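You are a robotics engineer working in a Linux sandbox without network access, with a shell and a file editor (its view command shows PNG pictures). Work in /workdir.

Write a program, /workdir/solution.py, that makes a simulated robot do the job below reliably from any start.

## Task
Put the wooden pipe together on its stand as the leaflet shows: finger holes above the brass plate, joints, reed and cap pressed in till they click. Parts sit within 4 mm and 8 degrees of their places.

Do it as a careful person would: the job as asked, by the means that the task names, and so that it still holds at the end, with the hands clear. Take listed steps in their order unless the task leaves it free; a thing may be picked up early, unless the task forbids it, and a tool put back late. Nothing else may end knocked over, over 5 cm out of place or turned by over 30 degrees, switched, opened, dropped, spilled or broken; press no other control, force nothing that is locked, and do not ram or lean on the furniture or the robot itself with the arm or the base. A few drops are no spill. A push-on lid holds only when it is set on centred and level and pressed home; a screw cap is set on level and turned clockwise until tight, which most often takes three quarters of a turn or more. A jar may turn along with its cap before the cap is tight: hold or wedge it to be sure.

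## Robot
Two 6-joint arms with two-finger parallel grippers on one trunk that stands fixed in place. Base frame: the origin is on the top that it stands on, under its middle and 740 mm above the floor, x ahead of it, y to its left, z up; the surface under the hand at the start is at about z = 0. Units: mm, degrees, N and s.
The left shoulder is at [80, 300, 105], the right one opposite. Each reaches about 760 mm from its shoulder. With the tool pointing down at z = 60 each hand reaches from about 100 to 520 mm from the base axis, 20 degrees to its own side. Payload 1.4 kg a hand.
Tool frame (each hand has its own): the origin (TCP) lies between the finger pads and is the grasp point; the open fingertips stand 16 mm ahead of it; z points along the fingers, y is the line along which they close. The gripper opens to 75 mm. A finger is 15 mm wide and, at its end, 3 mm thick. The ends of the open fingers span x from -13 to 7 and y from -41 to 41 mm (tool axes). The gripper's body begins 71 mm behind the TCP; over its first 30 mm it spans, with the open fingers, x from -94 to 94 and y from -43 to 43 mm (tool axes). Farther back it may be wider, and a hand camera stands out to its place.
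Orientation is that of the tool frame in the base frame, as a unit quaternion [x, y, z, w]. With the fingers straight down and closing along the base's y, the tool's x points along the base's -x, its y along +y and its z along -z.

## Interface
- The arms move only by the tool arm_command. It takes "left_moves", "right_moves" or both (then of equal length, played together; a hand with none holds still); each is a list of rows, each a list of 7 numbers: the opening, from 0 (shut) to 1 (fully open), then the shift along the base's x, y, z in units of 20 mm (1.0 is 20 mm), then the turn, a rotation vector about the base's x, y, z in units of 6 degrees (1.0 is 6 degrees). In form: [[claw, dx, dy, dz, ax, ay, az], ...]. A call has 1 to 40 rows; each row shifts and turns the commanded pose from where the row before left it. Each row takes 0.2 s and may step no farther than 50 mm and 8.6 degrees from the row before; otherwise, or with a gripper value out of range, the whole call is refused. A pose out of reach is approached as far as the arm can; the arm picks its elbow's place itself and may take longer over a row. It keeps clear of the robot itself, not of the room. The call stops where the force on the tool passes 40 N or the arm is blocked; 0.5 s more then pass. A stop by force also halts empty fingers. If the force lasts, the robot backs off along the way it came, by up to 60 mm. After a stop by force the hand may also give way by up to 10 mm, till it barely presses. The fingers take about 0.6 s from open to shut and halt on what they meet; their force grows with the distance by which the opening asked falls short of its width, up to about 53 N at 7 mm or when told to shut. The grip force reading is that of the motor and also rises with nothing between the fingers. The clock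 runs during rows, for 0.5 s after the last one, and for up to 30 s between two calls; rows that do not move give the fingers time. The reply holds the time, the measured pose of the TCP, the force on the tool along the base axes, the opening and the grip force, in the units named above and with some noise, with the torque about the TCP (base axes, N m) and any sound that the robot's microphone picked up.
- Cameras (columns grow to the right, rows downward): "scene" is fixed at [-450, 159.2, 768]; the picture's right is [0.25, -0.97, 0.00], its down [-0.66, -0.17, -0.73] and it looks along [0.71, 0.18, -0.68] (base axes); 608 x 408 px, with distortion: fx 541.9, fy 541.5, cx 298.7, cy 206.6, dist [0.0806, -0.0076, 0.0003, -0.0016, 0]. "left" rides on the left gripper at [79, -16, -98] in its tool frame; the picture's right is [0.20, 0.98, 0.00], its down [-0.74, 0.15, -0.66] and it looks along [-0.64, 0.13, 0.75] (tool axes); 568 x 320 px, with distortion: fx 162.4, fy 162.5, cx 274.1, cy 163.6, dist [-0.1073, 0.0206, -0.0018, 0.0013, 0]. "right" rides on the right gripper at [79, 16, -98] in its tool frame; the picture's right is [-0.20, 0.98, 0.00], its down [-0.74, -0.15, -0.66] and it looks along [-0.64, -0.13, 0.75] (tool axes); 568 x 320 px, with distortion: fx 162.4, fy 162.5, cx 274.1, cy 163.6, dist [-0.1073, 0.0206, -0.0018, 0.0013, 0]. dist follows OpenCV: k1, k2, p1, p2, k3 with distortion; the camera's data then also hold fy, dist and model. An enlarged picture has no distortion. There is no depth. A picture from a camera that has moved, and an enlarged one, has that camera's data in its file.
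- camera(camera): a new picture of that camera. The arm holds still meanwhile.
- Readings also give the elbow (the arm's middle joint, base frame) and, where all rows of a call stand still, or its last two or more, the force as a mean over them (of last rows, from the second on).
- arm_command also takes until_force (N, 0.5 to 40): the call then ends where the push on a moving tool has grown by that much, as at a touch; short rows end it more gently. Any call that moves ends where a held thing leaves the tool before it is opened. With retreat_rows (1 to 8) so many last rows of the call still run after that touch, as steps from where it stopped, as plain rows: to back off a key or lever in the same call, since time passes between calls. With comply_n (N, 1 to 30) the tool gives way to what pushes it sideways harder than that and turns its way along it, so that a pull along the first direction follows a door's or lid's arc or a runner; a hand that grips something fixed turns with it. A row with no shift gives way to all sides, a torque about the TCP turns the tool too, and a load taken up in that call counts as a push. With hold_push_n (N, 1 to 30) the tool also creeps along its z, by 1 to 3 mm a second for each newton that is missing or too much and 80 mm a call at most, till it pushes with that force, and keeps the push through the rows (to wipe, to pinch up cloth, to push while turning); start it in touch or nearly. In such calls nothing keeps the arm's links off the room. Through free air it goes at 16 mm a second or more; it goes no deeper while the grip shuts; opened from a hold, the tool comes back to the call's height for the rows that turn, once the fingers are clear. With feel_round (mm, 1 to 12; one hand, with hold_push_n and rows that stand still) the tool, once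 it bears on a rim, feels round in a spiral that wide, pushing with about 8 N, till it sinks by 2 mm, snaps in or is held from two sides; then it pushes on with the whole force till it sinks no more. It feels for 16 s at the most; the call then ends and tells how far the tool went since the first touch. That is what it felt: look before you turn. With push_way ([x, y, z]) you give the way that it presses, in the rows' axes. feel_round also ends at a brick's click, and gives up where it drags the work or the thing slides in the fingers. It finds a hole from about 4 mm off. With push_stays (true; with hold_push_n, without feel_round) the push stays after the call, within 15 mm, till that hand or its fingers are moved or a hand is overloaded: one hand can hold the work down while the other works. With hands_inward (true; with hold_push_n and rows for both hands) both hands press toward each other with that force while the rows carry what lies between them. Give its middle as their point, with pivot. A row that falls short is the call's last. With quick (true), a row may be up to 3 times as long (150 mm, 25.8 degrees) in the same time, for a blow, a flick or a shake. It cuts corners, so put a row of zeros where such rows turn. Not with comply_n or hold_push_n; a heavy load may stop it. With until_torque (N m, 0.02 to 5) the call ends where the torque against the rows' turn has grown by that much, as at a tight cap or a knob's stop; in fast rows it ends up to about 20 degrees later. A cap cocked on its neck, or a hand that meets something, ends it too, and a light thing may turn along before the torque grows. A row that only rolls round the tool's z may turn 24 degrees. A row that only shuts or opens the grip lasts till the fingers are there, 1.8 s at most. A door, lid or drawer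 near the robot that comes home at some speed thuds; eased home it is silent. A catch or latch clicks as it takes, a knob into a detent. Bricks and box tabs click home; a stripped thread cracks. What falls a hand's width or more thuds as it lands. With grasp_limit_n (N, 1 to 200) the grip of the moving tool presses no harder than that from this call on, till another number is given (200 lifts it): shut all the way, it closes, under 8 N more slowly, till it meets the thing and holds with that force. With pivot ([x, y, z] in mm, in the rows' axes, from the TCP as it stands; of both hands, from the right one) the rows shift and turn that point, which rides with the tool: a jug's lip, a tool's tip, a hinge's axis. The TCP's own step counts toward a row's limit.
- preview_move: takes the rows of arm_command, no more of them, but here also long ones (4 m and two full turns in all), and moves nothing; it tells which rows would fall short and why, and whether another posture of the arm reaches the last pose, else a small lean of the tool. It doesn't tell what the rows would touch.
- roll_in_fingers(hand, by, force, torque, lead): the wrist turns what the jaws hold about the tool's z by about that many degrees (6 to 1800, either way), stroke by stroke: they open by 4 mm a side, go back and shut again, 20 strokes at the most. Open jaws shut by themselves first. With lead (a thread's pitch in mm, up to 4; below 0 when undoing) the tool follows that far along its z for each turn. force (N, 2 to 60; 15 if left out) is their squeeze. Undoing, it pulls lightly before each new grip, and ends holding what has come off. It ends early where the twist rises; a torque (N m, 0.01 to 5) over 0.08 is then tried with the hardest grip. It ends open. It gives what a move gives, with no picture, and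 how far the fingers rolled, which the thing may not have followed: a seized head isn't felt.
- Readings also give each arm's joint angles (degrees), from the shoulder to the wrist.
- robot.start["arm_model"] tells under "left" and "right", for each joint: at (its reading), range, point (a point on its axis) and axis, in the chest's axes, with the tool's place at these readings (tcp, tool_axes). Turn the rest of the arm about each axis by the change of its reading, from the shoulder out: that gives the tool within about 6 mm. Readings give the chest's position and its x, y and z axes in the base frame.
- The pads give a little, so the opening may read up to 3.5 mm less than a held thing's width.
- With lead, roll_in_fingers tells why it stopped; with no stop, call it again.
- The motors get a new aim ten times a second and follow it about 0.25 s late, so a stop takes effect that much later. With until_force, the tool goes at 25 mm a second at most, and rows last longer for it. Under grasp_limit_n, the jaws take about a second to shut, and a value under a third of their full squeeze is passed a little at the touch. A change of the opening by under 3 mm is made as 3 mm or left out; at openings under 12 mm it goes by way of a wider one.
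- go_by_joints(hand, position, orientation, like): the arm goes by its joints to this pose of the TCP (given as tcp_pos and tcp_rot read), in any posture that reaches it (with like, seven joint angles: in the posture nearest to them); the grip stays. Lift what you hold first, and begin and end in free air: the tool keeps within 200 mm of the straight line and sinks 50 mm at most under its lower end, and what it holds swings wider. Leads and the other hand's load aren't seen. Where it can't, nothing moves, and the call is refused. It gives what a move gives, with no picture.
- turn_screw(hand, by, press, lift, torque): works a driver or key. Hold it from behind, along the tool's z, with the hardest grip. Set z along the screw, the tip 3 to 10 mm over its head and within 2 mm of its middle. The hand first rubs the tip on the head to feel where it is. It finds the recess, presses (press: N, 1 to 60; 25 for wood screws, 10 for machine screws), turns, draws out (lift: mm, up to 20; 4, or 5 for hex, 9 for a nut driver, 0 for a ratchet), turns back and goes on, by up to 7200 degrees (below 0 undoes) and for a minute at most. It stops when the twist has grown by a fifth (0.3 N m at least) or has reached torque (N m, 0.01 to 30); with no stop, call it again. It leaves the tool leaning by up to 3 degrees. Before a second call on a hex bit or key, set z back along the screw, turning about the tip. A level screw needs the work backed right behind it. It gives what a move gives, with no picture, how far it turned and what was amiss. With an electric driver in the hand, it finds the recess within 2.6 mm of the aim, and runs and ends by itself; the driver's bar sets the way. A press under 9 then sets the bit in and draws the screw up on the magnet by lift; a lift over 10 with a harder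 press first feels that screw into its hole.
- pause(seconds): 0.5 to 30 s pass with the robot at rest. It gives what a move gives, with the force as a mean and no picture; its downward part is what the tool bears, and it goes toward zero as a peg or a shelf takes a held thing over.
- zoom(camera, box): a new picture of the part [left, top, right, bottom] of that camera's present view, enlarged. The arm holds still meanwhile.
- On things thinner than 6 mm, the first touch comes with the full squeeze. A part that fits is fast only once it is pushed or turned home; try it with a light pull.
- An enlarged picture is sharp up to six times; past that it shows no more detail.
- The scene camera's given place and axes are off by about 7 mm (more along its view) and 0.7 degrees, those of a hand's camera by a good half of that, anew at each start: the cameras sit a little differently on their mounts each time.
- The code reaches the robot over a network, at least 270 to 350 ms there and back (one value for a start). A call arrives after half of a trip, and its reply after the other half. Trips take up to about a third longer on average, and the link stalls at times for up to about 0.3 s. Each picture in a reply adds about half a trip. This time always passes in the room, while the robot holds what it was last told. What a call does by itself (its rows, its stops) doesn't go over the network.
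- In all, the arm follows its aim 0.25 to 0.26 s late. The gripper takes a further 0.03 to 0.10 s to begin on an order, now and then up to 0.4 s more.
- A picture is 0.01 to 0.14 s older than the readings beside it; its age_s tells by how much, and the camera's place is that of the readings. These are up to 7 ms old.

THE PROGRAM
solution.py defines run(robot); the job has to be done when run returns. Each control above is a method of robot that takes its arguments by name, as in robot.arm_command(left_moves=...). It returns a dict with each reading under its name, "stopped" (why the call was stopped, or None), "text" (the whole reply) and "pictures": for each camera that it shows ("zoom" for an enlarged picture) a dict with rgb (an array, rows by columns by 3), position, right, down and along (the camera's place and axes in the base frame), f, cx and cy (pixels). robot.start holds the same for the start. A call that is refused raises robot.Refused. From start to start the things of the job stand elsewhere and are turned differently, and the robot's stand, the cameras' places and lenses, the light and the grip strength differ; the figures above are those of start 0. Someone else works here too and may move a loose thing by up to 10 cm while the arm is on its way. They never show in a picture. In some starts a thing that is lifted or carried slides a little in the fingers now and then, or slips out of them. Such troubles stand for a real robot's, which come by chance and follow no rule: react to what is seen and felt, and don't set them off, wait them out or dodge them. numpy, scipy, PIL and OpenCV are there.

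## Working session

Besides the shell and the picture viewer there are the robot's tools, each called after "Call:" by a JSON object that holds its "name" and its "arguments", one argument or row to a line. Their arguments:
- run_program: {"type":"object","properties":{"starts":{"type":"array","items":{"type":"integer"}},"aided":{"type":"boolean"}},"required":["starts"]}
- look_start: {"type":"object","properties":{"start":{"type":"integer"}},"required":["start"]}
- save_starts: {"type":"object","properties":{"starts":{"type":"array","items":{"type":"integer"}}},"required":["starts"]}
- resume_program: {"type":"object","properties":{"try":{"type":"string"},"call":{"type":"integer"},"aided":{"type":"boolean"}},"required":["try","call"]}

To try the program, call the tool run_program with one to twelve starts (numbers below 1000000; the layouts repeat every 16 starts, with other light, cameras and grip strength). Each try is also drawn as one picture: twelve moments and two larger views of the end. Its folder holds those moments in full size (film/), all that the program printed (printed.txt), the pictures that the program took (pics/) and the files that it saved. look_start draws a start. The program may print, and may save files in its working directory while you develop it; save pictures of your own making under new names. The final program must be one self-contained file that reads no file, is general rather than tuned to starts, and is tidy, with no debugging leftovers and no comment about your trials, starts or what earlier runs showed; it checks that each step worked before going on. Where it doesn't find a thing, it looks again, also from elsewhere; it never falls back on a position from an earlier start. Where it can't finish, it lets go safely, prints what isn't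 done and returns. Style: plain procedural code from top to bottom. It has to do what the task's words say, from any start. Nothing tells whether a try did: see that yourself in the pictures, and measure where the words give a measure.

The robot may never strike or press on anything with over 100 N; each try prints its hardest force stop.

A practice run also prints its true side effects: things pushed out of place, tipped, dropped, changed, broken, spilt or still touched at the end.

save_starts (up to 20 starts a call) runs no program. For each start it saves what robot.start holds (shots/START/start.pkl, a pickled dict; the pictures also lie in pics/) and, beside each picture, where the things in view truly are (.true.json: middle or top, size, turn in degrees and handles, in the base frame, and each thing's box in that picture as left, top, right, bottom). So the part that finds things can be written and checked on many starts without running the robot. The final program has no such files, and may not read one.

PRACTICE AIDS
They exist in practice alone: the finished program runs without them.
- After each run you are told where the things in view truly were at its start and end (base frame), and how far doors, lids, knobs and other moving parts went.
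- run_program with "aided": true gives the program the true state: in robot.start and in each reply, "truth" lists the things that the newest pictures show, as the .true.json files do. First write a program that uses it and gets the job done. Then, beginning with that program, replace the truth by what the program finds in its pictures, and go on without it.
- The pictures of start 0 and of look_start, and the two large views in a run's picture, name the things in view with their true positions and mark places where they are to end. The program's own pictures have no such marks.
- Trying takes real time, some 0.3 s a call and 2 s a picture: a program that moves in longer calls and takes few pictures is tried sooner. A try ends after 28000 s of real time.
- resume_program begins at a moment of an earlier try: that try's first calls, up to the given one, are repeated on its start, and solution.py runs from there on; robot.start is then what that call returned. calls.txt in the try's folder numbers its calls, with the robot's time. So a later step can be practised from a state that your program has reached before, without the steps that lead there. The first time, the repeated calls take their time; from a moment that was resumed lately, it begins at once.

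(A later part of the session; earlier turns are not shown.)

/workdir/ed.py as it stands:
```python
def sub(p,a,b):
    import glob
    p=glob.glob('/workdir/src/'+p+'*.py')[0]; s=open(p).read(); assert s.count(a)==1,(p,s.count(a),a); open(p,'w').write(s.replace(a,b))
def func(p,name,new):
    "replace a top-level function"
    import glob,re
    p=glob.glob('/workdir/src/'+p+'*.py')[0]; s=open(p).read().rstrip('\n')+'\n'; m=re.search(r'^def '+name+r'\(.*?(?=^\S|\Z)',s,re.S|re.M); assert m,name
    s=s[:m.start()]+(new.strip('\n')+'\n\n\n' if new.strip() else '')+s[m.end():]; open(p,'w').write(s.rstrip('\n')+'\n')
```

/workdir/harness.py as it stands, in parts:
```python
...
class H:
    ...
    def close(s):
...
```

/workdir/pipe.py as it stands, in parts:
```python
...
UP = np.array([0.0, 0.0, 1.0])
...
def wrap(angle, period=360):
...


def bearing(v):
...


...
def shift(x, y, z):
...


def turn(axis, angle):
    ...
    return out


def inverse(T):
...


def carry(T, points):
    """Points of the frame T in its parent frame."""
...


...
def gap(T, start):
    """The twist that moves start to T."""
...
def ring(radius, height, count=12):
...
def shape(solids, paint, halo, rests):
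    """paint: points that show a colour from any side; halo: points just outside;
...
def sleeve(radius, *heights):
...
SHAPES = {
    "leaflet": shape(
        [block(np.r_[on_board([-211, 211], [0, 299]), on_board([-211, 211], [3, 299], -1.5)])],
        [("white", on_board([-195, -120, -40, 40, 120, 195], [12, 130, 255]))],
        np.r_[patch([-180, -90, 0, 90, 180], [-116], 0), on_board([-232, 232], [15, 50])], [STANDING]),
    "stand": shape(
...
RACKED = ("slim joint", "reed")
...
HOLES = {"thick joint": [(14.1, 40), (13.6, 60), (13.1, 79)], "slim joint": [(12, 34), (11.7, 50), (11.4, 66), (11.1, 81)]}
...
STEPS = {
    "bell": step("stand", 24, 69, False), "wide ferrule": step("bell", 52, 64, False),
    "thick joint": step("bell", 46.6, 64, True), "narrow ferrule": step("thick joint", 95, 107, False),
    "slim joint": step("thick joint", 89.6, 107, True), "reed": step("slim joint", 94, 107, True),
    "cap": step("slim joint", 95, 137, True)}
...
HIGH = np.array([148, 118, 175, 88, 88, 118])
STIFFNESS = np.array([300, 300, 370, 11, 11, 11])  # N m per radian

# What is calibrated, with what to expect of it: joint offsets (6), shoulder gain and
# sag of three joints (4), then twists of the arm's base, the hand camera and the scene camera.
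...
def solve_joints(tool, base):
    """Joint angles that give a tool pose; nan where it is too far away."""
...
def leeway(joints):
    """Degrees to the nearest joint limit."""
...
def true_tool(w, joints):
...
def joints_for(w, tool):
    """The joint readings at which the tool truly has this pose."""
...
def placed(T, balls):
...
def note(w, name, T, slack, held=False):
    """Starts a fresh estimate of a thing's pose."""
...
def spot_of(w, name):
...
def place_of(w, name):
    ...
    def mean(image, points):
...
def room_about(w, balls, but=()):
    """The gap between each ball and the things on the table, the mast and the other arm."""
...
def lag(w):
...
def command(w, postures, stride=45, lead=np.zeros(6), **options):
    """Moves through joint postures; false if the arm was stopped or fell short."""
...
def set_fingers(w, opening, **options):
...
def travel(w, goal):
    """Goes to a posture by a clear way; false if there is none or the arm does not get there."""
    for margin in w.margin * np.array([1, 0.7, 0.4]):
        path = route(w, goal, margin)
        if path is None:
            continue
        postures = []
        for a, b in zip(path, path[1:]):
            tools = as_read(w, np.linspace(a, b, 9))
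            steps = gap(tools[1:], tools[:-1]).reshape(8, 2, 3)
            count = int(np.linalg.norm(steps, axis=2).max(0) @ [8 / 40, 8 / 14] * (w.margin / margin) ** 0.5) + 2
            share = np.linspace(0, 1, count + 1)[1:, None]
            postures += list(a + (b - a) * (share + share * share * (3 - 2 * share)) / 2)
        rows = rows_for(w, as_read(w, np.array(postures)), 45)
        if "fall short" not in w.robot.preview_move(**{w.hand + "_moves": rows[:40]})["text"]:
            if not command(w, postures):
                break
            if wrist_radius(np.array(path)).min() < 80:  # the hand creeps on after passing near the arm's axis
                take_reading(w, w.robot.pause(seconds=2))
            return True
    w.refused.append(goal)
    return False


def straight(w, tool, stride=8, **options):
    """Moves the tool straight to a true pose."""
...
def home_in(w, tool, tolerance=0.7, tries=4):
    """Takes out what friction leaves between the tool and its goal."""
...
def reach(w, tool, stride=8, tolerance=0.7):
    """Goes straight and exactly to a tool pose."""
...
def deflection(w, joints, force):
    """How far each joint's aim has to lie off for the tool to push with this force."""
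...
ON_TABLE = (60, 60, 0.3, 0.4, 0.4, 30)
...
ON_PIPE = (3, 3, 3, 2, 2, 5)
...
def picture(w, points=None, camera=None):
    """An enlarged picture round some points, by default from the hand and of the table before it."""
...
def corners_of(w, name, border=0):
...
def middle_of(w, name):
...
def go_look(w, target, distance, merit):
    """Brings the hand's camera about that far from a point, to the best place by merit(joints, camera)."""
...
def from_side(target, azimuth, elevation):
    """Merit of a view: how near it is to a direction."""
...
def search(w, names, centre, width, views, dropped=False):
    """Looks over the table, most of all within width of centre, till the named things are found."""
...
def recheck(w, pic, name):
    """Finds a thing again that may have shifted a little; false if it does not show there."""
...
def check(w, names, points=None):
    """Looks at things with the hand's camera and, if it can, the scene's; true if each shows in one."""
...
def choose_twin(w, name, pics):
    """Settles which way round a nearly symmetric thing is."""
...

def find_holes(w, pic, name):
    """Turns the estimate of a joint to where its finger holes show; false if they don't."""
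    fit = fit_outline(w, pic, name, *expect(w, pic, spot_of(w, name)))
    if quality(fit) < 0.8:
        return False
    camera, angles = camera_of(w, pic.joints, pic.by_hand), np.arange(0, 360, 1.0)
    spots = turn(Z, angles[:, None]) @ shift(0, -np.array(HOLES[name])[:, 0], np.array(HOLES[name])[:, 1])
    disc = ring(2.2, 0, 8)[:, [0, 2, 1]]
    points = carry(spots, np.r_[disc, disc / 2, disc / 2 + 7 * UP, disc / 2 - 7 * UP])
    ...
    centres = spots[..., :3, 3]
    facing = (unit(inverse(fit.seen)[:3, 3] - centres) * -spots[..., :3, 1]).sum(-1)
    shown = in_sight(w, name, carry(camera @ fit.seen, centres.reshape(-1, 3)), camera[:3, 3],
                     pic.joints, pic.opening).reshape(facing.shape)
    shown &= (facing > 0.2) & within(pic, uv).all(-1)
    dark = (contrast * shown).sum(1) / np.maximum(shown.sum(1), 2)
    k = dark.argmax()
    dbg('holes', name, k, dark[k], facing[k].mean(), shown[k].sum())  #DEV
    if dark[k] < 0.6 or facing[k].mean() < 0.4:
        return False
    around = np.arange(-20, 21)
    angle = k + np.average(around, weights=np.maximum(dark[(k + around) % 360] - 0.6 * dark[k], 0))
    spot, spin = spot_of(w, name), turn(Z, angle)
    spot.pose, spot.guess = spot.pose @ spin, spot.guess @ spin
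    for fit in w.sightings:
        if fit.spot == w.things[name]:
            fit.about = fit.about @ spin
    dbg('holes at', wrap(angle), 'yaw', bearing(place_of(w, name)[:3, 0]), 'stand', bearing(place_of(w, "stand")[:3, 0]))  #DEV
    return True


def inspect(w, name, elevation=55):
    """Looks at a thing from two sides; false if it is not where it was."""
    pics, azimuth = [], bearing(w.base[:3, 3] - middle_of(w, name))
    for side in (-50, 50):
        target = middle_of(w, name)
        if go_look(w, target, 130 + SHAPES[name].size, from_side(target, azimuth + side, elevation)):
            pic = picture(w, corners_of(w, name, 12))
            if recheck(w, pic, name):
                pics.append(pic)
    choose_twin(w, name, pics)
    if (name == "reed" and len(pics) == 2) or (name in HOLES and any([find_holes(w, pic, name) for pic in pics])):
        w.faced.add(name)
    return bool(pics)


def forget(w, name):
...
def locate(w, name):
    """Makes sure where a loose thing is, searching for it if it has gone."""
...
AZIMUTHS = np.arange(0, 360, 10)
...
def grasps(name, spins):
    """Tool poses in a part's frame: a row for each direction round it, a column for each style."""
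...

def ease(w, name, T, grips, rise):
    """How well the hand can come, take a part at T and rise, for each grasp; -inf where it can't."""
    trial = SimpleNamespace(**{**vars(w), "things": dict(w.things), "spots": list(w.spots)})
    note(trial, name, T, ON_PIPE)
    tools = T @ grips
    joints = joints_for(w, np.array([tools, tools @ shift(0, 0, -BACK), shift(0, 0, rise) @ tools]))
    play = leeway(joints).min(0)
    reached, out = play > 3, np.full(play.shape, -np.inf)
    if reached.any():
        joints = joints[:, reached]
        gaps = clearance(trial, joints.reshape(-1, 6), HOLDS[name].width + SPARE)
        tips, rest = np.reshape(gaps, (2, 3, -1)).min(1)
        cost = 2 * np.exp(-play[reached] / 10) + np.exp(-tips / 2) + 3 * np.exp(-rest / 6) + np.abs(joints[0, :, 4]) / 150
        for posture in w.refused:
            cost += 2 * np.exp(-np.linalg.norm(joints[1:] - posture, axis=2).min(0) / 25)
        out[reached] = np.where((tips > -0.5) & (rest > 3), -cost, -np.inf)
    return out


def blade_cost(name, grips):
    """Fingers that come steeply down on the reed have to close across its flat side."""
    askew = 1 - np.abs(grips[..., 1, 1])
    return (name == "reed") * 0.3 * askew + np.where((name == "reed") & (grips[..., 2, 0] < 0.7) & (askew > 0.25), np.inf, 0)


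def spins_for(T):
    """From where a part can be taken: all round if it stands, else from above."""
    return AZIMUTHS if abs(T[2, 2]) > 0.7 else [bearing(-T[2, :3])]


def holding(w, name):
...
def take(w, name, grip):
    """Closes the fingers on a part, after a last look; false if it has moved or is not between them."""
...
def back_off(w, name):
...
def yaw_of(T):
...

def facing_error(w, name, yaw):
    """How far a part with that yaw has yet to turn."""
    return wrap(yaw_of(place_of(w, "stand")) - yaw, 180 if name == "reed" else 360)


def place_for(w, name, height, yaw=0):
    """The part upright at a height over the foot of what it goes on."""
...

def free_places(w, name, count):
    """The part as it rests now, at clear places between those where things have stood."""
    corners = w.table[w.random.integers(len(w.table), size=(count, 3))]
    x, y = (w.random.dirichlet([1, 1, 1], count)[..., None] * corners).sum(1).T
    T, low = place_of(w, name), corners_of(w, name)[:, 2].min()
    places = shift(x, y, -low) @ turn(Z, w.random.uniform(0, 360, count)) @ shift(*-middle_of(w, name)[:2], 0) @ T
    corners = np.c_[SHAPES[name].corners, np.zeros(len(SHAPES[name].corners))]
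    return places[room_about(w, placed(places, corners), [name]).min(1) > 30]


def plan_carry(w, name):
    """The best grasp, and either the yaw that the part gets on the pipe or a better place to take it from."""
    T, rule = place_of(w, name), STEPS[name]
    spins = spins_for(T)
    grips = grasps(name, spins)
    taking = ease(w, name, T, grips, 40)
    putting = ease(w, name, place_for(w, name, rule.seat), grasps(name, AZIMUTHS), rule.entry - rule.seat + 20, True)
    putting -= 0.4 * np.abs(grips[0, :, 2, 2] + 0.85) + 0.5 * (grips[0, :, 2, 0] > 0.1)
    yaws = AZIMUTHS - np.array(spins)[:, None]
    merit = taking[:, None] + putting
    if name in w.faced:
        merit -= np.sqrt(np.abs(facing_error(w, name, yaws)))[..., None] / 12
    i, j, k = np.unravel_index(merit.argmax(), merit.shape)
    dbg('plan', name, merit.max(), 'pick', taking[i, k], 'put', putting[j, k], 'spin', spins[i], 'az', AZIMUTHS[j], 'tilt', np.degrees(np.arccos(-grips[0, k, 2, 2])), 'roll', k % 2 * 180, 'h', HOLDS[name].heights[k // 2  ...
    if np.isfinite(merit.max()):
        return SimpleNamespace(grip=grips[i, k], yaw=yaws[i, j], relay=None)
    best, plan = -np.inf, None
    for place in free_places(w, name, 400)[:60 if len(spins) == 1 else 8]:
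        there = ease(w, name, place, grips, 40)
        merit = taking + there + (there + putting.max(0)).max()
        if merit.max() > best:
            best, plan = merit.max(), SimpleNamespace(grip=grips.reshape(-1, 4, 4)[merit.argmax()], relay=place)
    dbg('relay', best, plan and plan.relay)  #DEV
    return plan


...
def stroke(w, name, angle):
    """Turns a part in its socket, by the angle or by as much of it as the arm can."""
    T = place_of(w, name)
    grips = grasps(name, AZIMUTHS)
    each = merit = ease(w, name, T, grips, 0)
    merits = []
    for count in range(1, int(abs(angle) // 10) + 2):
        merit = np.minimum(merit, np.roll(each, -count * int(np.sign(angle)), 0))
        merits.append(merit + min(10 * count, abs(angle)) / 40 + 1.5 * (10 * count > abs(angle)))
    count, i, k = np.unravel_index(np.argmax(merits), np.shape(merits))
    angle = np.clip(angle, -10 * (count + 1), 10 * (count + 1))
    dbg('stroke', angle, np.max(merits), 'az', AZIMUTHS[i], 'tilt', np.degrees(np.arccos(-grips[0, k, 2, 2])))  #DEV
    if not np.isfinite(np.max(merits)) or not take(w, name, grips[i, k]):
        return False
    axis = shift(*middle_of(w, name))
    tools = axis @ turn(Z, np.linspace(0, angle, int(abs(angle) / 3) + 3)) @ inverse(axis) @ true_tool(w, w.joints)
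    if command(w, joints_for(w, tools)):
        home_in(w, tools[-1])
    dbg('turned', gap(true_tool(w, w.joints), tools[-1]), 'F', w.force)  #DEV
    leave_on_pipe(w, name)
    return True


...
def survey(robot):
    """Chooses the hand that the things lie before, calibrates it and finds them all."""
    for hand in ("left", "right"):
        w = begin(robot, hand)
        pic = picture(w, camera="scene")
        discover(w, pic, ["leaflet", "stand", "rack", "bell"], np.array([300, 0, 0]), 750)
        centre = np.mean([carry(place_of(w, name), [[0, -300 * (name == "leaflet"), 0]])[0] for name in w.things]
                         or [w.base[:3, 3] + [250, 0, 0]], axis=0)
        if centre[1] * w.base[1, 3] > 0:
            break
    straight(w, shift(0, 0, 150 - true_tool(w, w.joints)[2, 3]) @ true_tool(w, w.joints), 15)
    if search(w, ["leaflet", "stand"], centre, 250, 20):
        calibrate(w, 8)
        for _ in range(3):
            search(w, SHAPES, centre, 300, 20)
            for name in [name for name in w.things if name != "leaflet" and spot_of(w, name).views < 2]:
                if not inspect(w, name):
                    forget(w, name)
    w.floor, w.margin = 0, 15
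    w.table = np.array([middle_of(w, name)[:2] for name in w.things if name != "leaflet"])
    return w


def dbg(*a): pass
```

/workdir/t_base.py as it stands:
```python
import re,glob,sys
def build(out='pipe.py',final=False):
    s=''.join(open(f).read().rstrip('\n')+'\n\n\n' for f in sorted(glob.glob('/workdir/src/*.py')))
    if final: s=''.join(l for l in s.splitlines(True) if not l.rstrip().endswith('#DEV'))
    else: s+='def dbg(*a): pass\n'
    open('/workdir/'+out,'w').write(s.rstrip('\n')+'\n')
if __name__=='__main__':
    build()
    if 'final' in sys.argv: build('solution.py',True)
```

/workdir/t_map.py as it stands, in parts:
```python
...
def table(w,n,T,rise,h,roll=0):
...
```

```bash
cd /workdir; cat > t_e.py <<'E'
from ed import *
func('l_','blade_cost','')
sub('l_','''        out[reached] = np.where((tips > -0.5) & (rest > 3), -cost, -np.inf)
''','''        out[reached] = np.where((tips > -0.5) & (rest > 3), -cost, -np.inf)
    if name == "reed":  # fingers that come steeply down have to close across its flat side
        askew = 1 - np.abs(grips[..., 1, 1])
        out -= np.where((grips[..., 2, 0] < 0.7) & (askew > 0.25), np.inf, 0.2 * askew)
''')
func('l_','facing_error','''
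def wished_yaw(w, name):
    """The thick joint has to face as the stand does, and what it carries as it does."""
    return yaw_of(place_of(w, "thick joint" if name in RACKED else "stand"))


def facing_error(w, name, yaw):
    """How far a part with that yaw has yet to turn."""
    return wrap(wished_yaw(w, name) - yaw, 180 if name == "reed" else 360)
''')
func('l_','free_places','''
def free_places(w, name, T):
    """The part resting as at T, at clear places between those where things have stood."""
    form, count = SHAPES[name], 400
    corners = w.table[w.random.integers(len(w.table), size=(count, 3))]
    x, y = (w.random.dirichlet([1, 1, 1], count)[..., None] * corners).sum(1).T
    T = shift(*-carry(T, [form.middle])[0, :2], -carry(T, form.corners)[:, 2].min()) @ T
    places = shift(x, y, 0) @ turn(Z, w.random.uniform(0, 360, count)) @ T
    return places[room_for(w, name, places) > 30]
''')
sub('l_','def free_places','''def room_for(w, name, places):
    corners = SHAPES[name].corners
    return room_about(w, placed(places, np.c_[corners, np.zeros(len(corners))]), [name]).min(-1)


def free_places''')
sub('l_','''    putting = ease(w, name, place_for(w, name, rule.seat), grasps(name, AZIMUTHS), rule.entry - rule.seat + 20, True)
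''','''    seated = place_for(w, name, rule.seat, wished_yaw(w, name))
    putting = ease(w, name, seated, grasps(name, AZIMUTHS), rule.entry - rule.seat + 20)
''')
sub('l_','''    yaws = AZIMUTHS - np.array(spins)[:, None]
''','''    if rule.clicks and name not in HOLES:
        putting += strength(w, seated @ grasps(name, AZIMUTHS))
    yaws = wished_yaw(w, name) + AZIMUTHS - np.array(spins)[:, None]
''')
sub('l_','''        merit -= np.sqrt(np.abs(facing_error(w, name, yaws)))[..., None] / 12
''','''        errors = np.abs(facing_error(w, name, yaws))[..., None]
        merit -= np.sqrt(errors) / 20 + 0.6 * (errors > 1) * (name in RACKED)
''')
sub('l_','free_places(w, name, 400)[','free_places(w, name, T)[')
sub('l_','def spins_for','''def strength(w, tools):
    """Merit of tool poses for pressing down: the joints give little, and their aims stay in range."""
    joints = joints_for(w, tools)
    give = deflection(w, joints, -UP)
    merit = sum(0.4 * (leeway(joints + force * give) > 0) for force in range(16, 41, 4)) - 2.8
    return merit - np.nan_to_num(np.abs(give).sum(-1))


def spins_for''')
sub('i_','''    for margin in w.margin * np.array([1, 0.7, 0.4]):
''','''    if leeway(goal) < 0:
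        return False
    for margin in w.margin * np.array([1, 0.7, 0.4]):
''')
sub('k_','''    if dark[k] < 0.6 or facing[k].mean() < 0.4:
''','''    if dark[k] < 0.6 or facing[k].mean() < 0.35:
        if dark[k] < 0.3 and (shown[0] * facing[0]).mean() > 0.55:
            w.faced.discard(name)
''')
sub('k_','''    spot, spin = spot_of(w, name), turn(Z, angle)
    spot.pose, spot.guess = spot.pose @ spin, spot.guess @ spin
    for fit in w.sightings:
        if fit.spot == w.things[name]:
            fit.about = fit.about @ spin
''','''    spin_estimate(w, name, angle)
    w.faced.add(name)
''')
sub('k_','def find_holes','''def spin_estimate(w, name, angle):
    spot, spin = spot_of(w, name), turn(Z, angle)
    spot.pose, spot.guess = spot.pose @ spin, spot.guess @ spin
    for fit in w.sightings:
        if fit.spot == w.things[name]:
            fit.about = fit.about @ spin


def find_holes''')
sub('k_','''                pics.append(pic)
    choose_twin(w, name, pics)
    if (name == "reed" and len(pics) == 2) or (name in HOLES and any([find_holes(w, pic, name) for pic in pics])):
''','''                pics.append(pic)
                if name in HOLES:
                    find_holes(w, pic, name)
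    choose_twin(w, name, pics)
    if name == "reed" and len(pics) == 2:
''')
sub('z_','''            search(w, SHAPES, centre, 300, 20)
''','''            w.floor = 0 if search(w, SHAPES, centre, 300, 20) else 70
''')
E
python3 t_e.py
cat > src/m_fit.py <<'E'
# ---------------------------------------------------------------- fitting the parts

def height_of(w, name):
    return place_of(w, name)[2, 3] - place_of(w, STEPS[name].on)[2, 3]


def tool_for(w, name, height, yaw, aside=(0, 0)):
    return shift(*aside, 0) @ place_for(w, name, height, yaw) @ inverse(spot_of(w, name).pose)


def line_up(w, name, yaw, height):
    """Brings the held part exactly over its place."""
    on = STEPS[name].on
    for _ in range(5):
        rim = place_for(w, name, SHAPES[on].height)
        if not holding(w, name) or not check(w, [name, on], carry(rim, sleeve(22, -16, 26 + height - SHAPES[on].height))):
            return False
        tool = tool_for(w, name, height, yaw)
        miss = np.linalg.norm(gap(tool, true_tool(w, w.joints))[:2])
        dbg('miss', gap(tool, true_tool(w, w.joints)))  #DEV
        if not reach(w, tool, 4):
            return False
        if miss < 1.5:
            break
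    return miss < 4


def bear_down(w, most, depth):
    """Pushes straight down, harder and harder, till a click, a force or a depth. The soft joints get aims to suit."""
    start, trim, clicked = true_tool(w, w.joints), solve_joints(w.aimed, w.base) - w.joints, set(w.clicked)
    goal, rest = w.joints, w.force[2]
    for force in np.arange(2.5, 1.5 * most, 2.5):
        aim_at = goal + trim + deflection(w, goal, -force * UP)
        done = leeway(aim_at) > -2 and command(w, [aim_at], 4)
        sunk, load = start[2, 3] - true_tool(w, w.joints)[2, 3], w.force[2] - np.clip(rest, -2, 2)
        goal = joints_for(w, shift(0, 0, -sunk) @ start)
        trim += (goal - w.joints) * [0.2, 0.2, 0.2, 0.6, 0.6, 0.6]
        dbg('bear', force, gap(true_tool(w, w.joints), start), 'F', w.force, 'w', w.opening, done)  #DEV
        if not done or w.clicked > clicked or sunk - FLEX * load > depth or load > most + 2:
            break
    eased = joints_for(w, shift(0, 0, -sunk + 0.5 * FLEX * max(load, 0)) @ start)
    command(w, np.linspace(solve_joints(w.aimed, w.base), eased, 5)[1:], 4)
    dbg('eased', gap(true_tool(w, w.joints), start), 'F', w.force)  #DEV


def lower(w, tool):
    """Lets the hand straight down to a pose, or till the part meets something."""
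    left, lead = true_tool(w, w.joints)[2, 3] - tool[2, 3], 0.8 * lag(w)
    while left > 0.5:
        lead[2] = np.clip(0.6 * lag(w)[2], -2.5, 2.5)
        done = command(w, [joints_for(w, shift(0, 0, max(left - 3.5, 0)) @ tool)], 2, lead)
        before, left = left, true_tool(w, w.joints)[2, 3] - tool[2, 3]
        dbg('lower', gap(true_tool(w, w.joints), tool), 'F', w.force)  #DEV
        if not done or before - left < 1 or w.force[2] > 8:
            break


def insert(w, name, yaw):
    """Sets the held part into or onto its place, as far as it goes lightly."""
    rule = STEPS[name]
    rim = SHAPES[rule.on].height
    if rule.entry > rim + 1 and not (line_up(w, name, yaw, rule.entry + 6)
                                     and straight(w, tool_for(w, name, rim + 6, yaw), 3, until_force=8)):
        return False
    for aside in np.r_[[[0, 0]] * 2, ring(1.2, 0, 4)[:, :2], ring(2.2, 0, 6)[:, :2]]:
        if not line_up(w, name, yaw, rim + 6):
            return False
        reach(w, tool_for(w, name, rim + 1.5, yaw, aside), 3, 0.35)
        lower(w, tool_for(w, name, rule.seat, yaw, aside))
        if height_of(w, name) > rule.seat + 1.5:
            bear_down(w, 3, height_of(w, name) - rule.seat)
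        dbg('inserted', name, height_of(w, name), aside)  #DEV
        if height_of(w, name) < rim - 4:
            return True
        straight(w, tool_for(w, name, rim + 6, yaw), 4)
    return False


def press_home(w, name):
    """Presses the held part in till it clicks."""
    if name not in w.clicked:
        set_fingers(w, 0, grasp_limit_n=60)
        bear_down(w, 32, height_of(w, name) - STEPS[name].seat + 4)


def leave_on_pipe(w, name):
    """Lets go of a part on the pipe. It can't be lower than its seat, however far the fingers slid."""
    note(w, name, shift(0, 0, max(0, STEPS[name].seat - height_of(w, name))) @ place_of(w, name), ON_PIPE)
    back_off(w, name)


def set_down(w, name, T):
    """Puts the held part down gently at T, on the table or in the rack."""
    if not travel(w, joints_for(w, shift(0, 0, 40) @ T @ inverse(spot_of(w, name).pose))) or not holding(w, name):
        return
    check(w, [name])
    tool = T @ inverse(spot_of(w, name).pose)
    reach(w, shift(0, 0, 22 if name in RACKED else 6) @ tool, 5)
    lower(w, shift(0, 0, -1) @ tool)
    note(w, name, T, ON_TABLE)
    back_off(w, name)


def bring(w, name, plan):
    """Carries a part from where it lies to the pipe, or else to where it is easier to take."""
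    rule = STEPS[name]
    if not take(w, name, plan.grip):
        return
    origin = place_of(w, name)
    if origin[2, 2] < 0.7 and name in HOLES:
        w.faced.discard(name)  # a lying joint may have rolled
    straight(w, shift(0, 0, 40) @ true_tool(w, w.joints), 6)
    if holding(w, name):
        check(w, [name])
        if plan.relay is not None:
            set_down(w, name, plan.relay)
        elif (travel(w, joints_for(w, tool_for(w, name, rule.entry + 20, plan.yaw))) and holding(w, name)
              and check(w, [name]) and insert(w, name, plan.yaw)):
            if name == "cap" or (name == "reed" and abs(facing_error(w, name, plan.yaw)) < 3):
                press_home(w, name)
            leave_on_pipe(w, name)
    if spot_of(w, name).held and holding(w, name):
        straight(w, shift(0, 0, max(0, rule.entry + 20 - height_of(w, name)) * on_pipe(w, name, 50)) @ true_tool(w, w.joints), 4)
        for T in [origin, *free_places(w, name, origin)[:20]]:
            if spot_of(w, name).held and holding(w, name):
                set_down(w, name, T)
    if spot_of(w, name).held:
        if holding(w, name):
            raise RuntimeError("There is no clear way to put the " + name + " down.")
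        print("The", name, "slipped out of the fingers.")
        forget(w, name)


def make_room(w):
    """Sets a stand that is too near the arm for it to get over the pipe a little farther out."""
    T = place_of(w, "stand")
    outward = T[:3, 3] - w.base[:3, 3]
    if np.hypot(*outward[:2]) > 235:
        return
    turns = np.arange(-50, 51, 10)
    places = shift(*(42 * turn(Z, bearing(outward) + turns)[:, :3, 0]).T) @ T
    gaps = room_for(w, "stand", places)
    place = places[np.argmax(np.minimum(gaps, 25) + 60 * np.cos(np.radians(turns)) - 1000 * (gaps < 6))]
    grips = grasps("stand", AZIMUTHS).reshape(-1, 4, 4)
    merit = ease(w, "stand", T, grips, 15) + ease(w, "stand", place, grips, 15) + 2 * strength(w, T @ grips)
    dbg('room', gaps, merit.max(), place)  #DEV
    if gaps.max() >= 6 and np.isfinite(merit.max()) and take(w, "stand", grips[merit.argmax()]):
        held = inverse(spot_of(w, "stand").pose)
        if straight(w, shift(0, 0, 12) @ T @ held, 3):
            reach(w, shift(0, 0, 12) @ place @ held, 4)
        now = place_of(w, "stand")
        now[2, 3] = 0
        lower(w, now @ held)
        note(w, "stand", shift(*now[:3, 3]) @ turn(Z, yaw_of(now)), ON_TABLE)
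        back_off(w, "stand")
    locate(w, "stand")


def measure_facing(w, name):
    """Looks at an upright joint from round about till it is known which way it faces."""
    if name not in HOLES:
        return name in w.faced
    target = middle_of(w, name)
    near = bearing(w.base[:3, 3] - target)
    joints = [joint for joint in HOLES if joint == name or (joint in w.things and on_pipe(w, joint) and on_pipe(w, name))]
    for side in [yaw_of(place_of(w, name)) - 90] * (name in w.faced) + [near, near + 100, near - 100]:
        if go_look(w, target, 170, from_side(target, side, 20)):
            for joint in joints:
                for camera in (w.hand, "scene"):
                    pic = picture(w, corners_of(w, joint, 8), camera)
                    if recheck(w, pic, joint) and find_holes(w, pic, joint):
                        break
        if name in w.faced:
            return True
    return False


def stroke(w, name, angle):
    """Turns an upright part where it stands, by the angle or by as much of it as the arm can."""
    T = place_of(w, name)
    grips = grasps(name, AZIMUTHS)
    each = merit = ease(w, name, T, grips, 0)
    if name == "reed":  # its grasp turns with it
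        each = np.array([np.diagonal(ease(w, name, T @ turn(Z, spin), grips[:1], 0)[None], 0)[:, 0] for spin in AZIMUTHS])
    merits = []
    for count in range(1, int(abs(angle) // 10) + 2):
        merit = np.minimum(merit, np.roll(each, -count * int(np.sign(angle)), 0))
        merits.append(merit + min(10 * count, abs(angle)) / 40 + 1.5 * (10 * count > abs(angle) - 1))
    count, i, k = np.unravel_index(np.argmax(merits), np.shape(merits))
    angle = np.clip(angle, -10 * (count + 1), 10 * (count + 1))
    dbg('stroke', angle, np.max(merits), 'az', AZIMUTHS[i], 'tilt', np.degrees(np.arccos(-grips[0, k, 2, 2])))  #DEV
    if not np.isfinite(np.max(merits)) or not take(w, name, grips[i, k]):
        return False
    axis = shift(*middle_of(w, name))
    tools = axis @ turn(Z, np.linspace(0, angle, int(abs(angle) / 3) + 3)) @ inverse(axis) @ true_tool(w, w.joints)
    if command(w, joints_for(w, tools), lead=0.5 * lag(w)):
        home_in(w, tools[-1])
    dbg('turned', gap(true_tool(w, w.joints), tools[-1]), 'F', w.force)  #DEV
    note(w, name, place_of(w, name), ON_PIPE)
    back_off(w, name)
    for other in (w.clicked - {name}) * (name in w.clicked) if False else [o for o in w.clicked - {name} if name in w.clicked]:
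        spin_estimate(w, other, angle)
    return True


def face(w, name):
    """Turns a joint on the pipe till its finger holes are over the plate, or the reed till its flat side is."""
    for _ in range(10):
        if name not in w.faced or abs(facing_error(w, name, yaw_of(place_of(w, name)))) < 30:
            measure_facing(w, name)
        error = facing_error(w, name, yaw_of(place_of(w, name))) if name in w.faced else 100
        dbg('facing error', error)  #DEV
        if abs(error) < 2.5:
            return True
        if not stroke(w, name, error) and name == "reed":
            break
    return False


def press(w, name):
    """Takes a part that sits loosely on the pipe and presses it in."""
    T, grips = place_of(w, name), grasps(name, AZIMUTHS)
    merit = ease(w, name, T, grips, 0) + strength(w, T @ grips)
    i, k = np.unravel_index(merit.argmax(), merit.shape)
    dbg('press', merit.max(), 'az', AZIMUTHS[i], 'tilt', np.degrees(np.arccos(-grips[0, k, 2, 2])))  #DEV
    if np.isfinite(merit.max()) and take(w, name, grips[i, k]):
        press_home(w, name)
        leave_on_pipe(w, name)


def on_pipe(w, name, play=25):
    """Whether a part is thought to be upright on the pipe, no more than play above its seat."""
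    if name not in w.things or STEPS[name].on not in w.things:
        return False
    T = place_of(w, name)
    miss = gap(T, place_for(w, name, STEPS[name].seat))
    return np.linalg.norm(miss[:2]) < 8 and -4 < miss[2] < play and T[2, 2] > 0.95


def fetch(w, name):
    """Finds a part and brings it to the pipe. A part in the rack is first turned there, so that it arrives facing right."""
    for _ in range(8):
        if not locate(w, name):
            return
        racked = name in RACKED and place_of(w, name)[2, 2] > 0.7
        if on_pipe(w, name):
            return
        if racked and name not in w.faced and not measure_facing(w, name) and stroke(w, name, 120):
            continue
        plan = plan_carry(w, name)
        if plan and racked and plan.relay is None and name in w.faced:
            error = facing_error(w, name, plan.yaw)
            if abs(error) > 1 and stroke(w, name, error):
                continue
        if plan:
            bring(w, name, plan)
        if on_pipe(w, name):
            return


def fit_part(w, name):
    """One step of the leaflet, tried till it is seen to be done."""
    w.part, rule = name, STEPS[name]
    for _ in range(7):
        if not on_pipe(w, name):
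            fetch(w, name)
            if not on_pipe(w, name):
                return False
        if not inspect(w, name, 20):
            forget(w, name)
            continue
        dbg('on pipe', name, gap(place_of(w, name), place_for(w, name, rule.seat))[:3], 'tilt', np.degrees(np.arccos(min(place_of(w, name)[2, 2], 1))))  #DEV
        if on_pipe(w, name, 2.5) and (name in w.clicked or not rule.clicks):
            return True
        if on_pipe(w, name) and rule.clicks and (name == "cap" or face(w, name) or name == "reed"):
            press(w, name)
    return False
E
cat > t_e.py <<'E'
from ed import *
sub('m_','''    each = merit = ease(w, name, T, grips, 0)
    if name == "reed":  # its grasp turns with it
        each = np.array([np.diagonal(ease(w, name, T @ turn(Z, spin), grips[:1], 0)[None], 0)[:, 0] for spin in AZIMUTHS])
    merits = []
''','''    each, merit, merits = ease(w, name, T, grips, 0, any_side=True), ease(w, name, T, grips, 0), []
''')
sub('m_','''    for other in (w.clicked - {name}) * (name in w.clicked) if False else [o for o in w.clicked - {name} if name in w.clicked]:
        spin_estimate(w, other, angle)
''','''    if name in w.clicked:
        for other in w.clicked - {name}:
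            spin_estimate(w, other, angle)
''')
sub('l_','def ease(w, name, T, grips, rise):','def ease(w, name, T, grips, rise, any_side=False):')
sub('l_','    if name == "reed":  # fingers','    if name == "reed" and not any_side:  # fingers')
sub('c_','STIFFNESS = np.array([300, 300, 370, 11, 11, 11])  # N m per radian\n','STIFFNESS = np.array([300, 300, 370, 11, 11, 11])  # N m per radian\nFLEX = 0.45  # mm per N that the links bend, unseen by the readings\n')
E
python3 t_e.py; cat >> src/z_run.py <<'E'


def run(robot):
    w, undone = survey(robot), list(STEPS)
    try:
        if "stand" in w.things:
            make_room(w)
        while "stand" in w.things and undone and fit_part(w, undone[0]):
            undone.pop(0)
        if not undone and not face(w, "thick joint"):
            undone.append("finger holes over the plate")
    except (RuntimeError, robot.Refused) as trouble:
        print(trouble)
    print("Not done: " + ", ".join(undone) + "." if undone else "The pipe is together.")
    return w  #DEV
E
cat > solution.py <<'E'
import sys; sys.path.insert(0,'/workdir')
from harness import *
TR='survey search calibrate make_room fit_part fetch locate inspect bring take line_up insert set_down leave_on_pipe measure_facing stroke face press'.split(); Q='go_look travel observe'.split()
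def run(robot):
    h=H(robot,TR+Q,quiet=Q,checkpoints=['fit_part','face','press','make_room'])
    try: h.check(P.run(h.R))
    except Exception: h.dbg(traceback.format_exc()); print(traceback.format_exc()[-400:])
    h.close()
E
cp solution.py tmp/sol_full.py; python3 t_base.py; python3 -m pyflakes pipe.py 2>&1 | grep -v dbg | head; OMP_NUM_THREADS=1 python3 t_plan.py
```

```text
python3.13: No module named pyflakes
0 bell:-3.14/t15/r0 wide:-0.94/t15/r0 thic:-3.96/t90/r0 narr:-1.47/t30/r0 slim:-3.98/t37/r0 reed:-4.83/t45/r0 cap :-3.00/t90/r0
1 bell:-3.26/t22/r0 wide:-0.89/t30/r0 thic:-1.52/t90/r0 narr:-inf/t0/r0 relay -2.76 T[ 328.7  245.1    0.0] slim:-2.87/t45/r0 reed:-4.15/t52/r0 cap :-3.51/t75/r0
2 bell:-3.06/t52/r0 wide:-1.14/t37/r0 thic:-2.16/t60/r0 narr:-1.17/t30/r0 slim:-2.87/t52/r0 reed:-5.11/t52/r0 cap :-5.59/t75/r180
3 bell:-3.31/t15/r0 wide:-1.26/t15/r0 thic:-inf/t0/r0 relay -inf None narr:-inf/t0/r0 relay -3.68 T[ 313.2 -218.8    0.0] slim:-3.35/t45/r0 reed:-inf/t0/r0 relay -inf None cap :-inf/t0/r0 relay -inf None
4 bell:-3.25/t22/r0 wide:-0.84/t22/r0 thic:-2.53/t67/r180 narr:-1.26/t30/r0 slim:-3.87/t30/r0 reed:-inf/t0/r0 relay -inf None cap :-3.26/t90/r0
5 bell:-3.22/t15/r0 wide:-1.37/t22/r0 thic:-6.37/t82/r180 narr:-1.89/t37/r0 slim:-2.96/t52/r0 reed:-6.49/t52/r0 cap :-inf/t0/r0 relay -8.74 T[ 395.8 -306.0   12.1]
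6 bell:-3.24/t22/r0 wide:-1.31/t15/r0 thic:-1.79/t90/r0 narr:-3.04/t30/r0 slim:-2.45/t60/r0 reed:-3.00/t52/r0 cap :-3.36/t75/r0
7 bell:-3.09/t15/r0 wide:-0.84/t15/r0 thic:-1.94/t60/r0 narr:-1.11/t30/r0 slim:-2.30/t67/r0 reed:-inf/t0/r0 relay -inf None cap :-3.07/t90/r0
8 bell:-3.12/t15/r0 wide:-1.05/t15/r0 thic:-2.38/t75/r0 narr:-1.27/t30/r0 slim:-1.71/t60/r0 reed:-4.20/t52/r0 cap :-inf/t0/r0 relay -5.29 T[ 276.3 -126.1   12.1]
9 bell:-3.15/t15/r0 wide:-1.74/t7/r0 thic:-2.16/t67/r0 narr:-1.64/t30/r0 slim:-2.37/t60/r0 reed:-4.32/t52/r0 cap :-inf/t0/r0 relay -inf None
10 bell:-3.17/t15/r0 wide:-0.95/t15/r0 thic:-inf/t0/r0 relay -3.40 T[ 279.3 -337.2   16.4] narr:-1.45/t30/r0 slim:-1.95/t52/r0 reed:-2.95/t52/r0 cap :-3.10/t90/r0
11 bell:-3.11/t15/r0 wide:-0.88/t15/r0 thic:-4.04/t52/r180 narr:-2.37/t22/r0 slim:-1.19/t60/r0 reed:-4.85/t52/r0 cap :-inf/t0/r0 relay -5.28 T[ 311.7 -471.9   12.1]
12 bell:-3.20/t52/r0 wide:-0.98/t15/r0 thic:-1.63/t67/r0 narr:-1.36/t30/r0 slim:-1.90/t60/r0 reed:-3.03/t45/r0 cap :-4.61/t90/r0
13 bell:-3.24/t15/r0 wide:-1.15/t15/r0 thic:-inf/t0/r0 relay -5.19 T[ 377.7 -402.0   16.4] narr:-2.48/t30/r0 slim:-2.24/t45/r0 reed:-6.86/t52/r0 cap :-inf/t0/r0 relay -9.58 T[ 308.2 -242.0   12.1]
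14 bell:-3.33/t15/r0 wide:-0.92/t15/r0 thic:-2.17/t75/r0 narr:-5.05/t30/r180 slim:-2.58/t60/r0 reed:-3.78/t52/r0 cap :-3.20/t90/r0
15 bell:-3.09/t15/r0 wide:-0.95/t15/r0 thic:-inf/t0/r0 relay -3.35 T[ 290.1 -365.3   16.4] narr:-3.85/t22/r0 slim:-1.76/t60/r0 reed:-2.94/t45/r0 cap :-3.01/t90/r0
25.209081172943115
```

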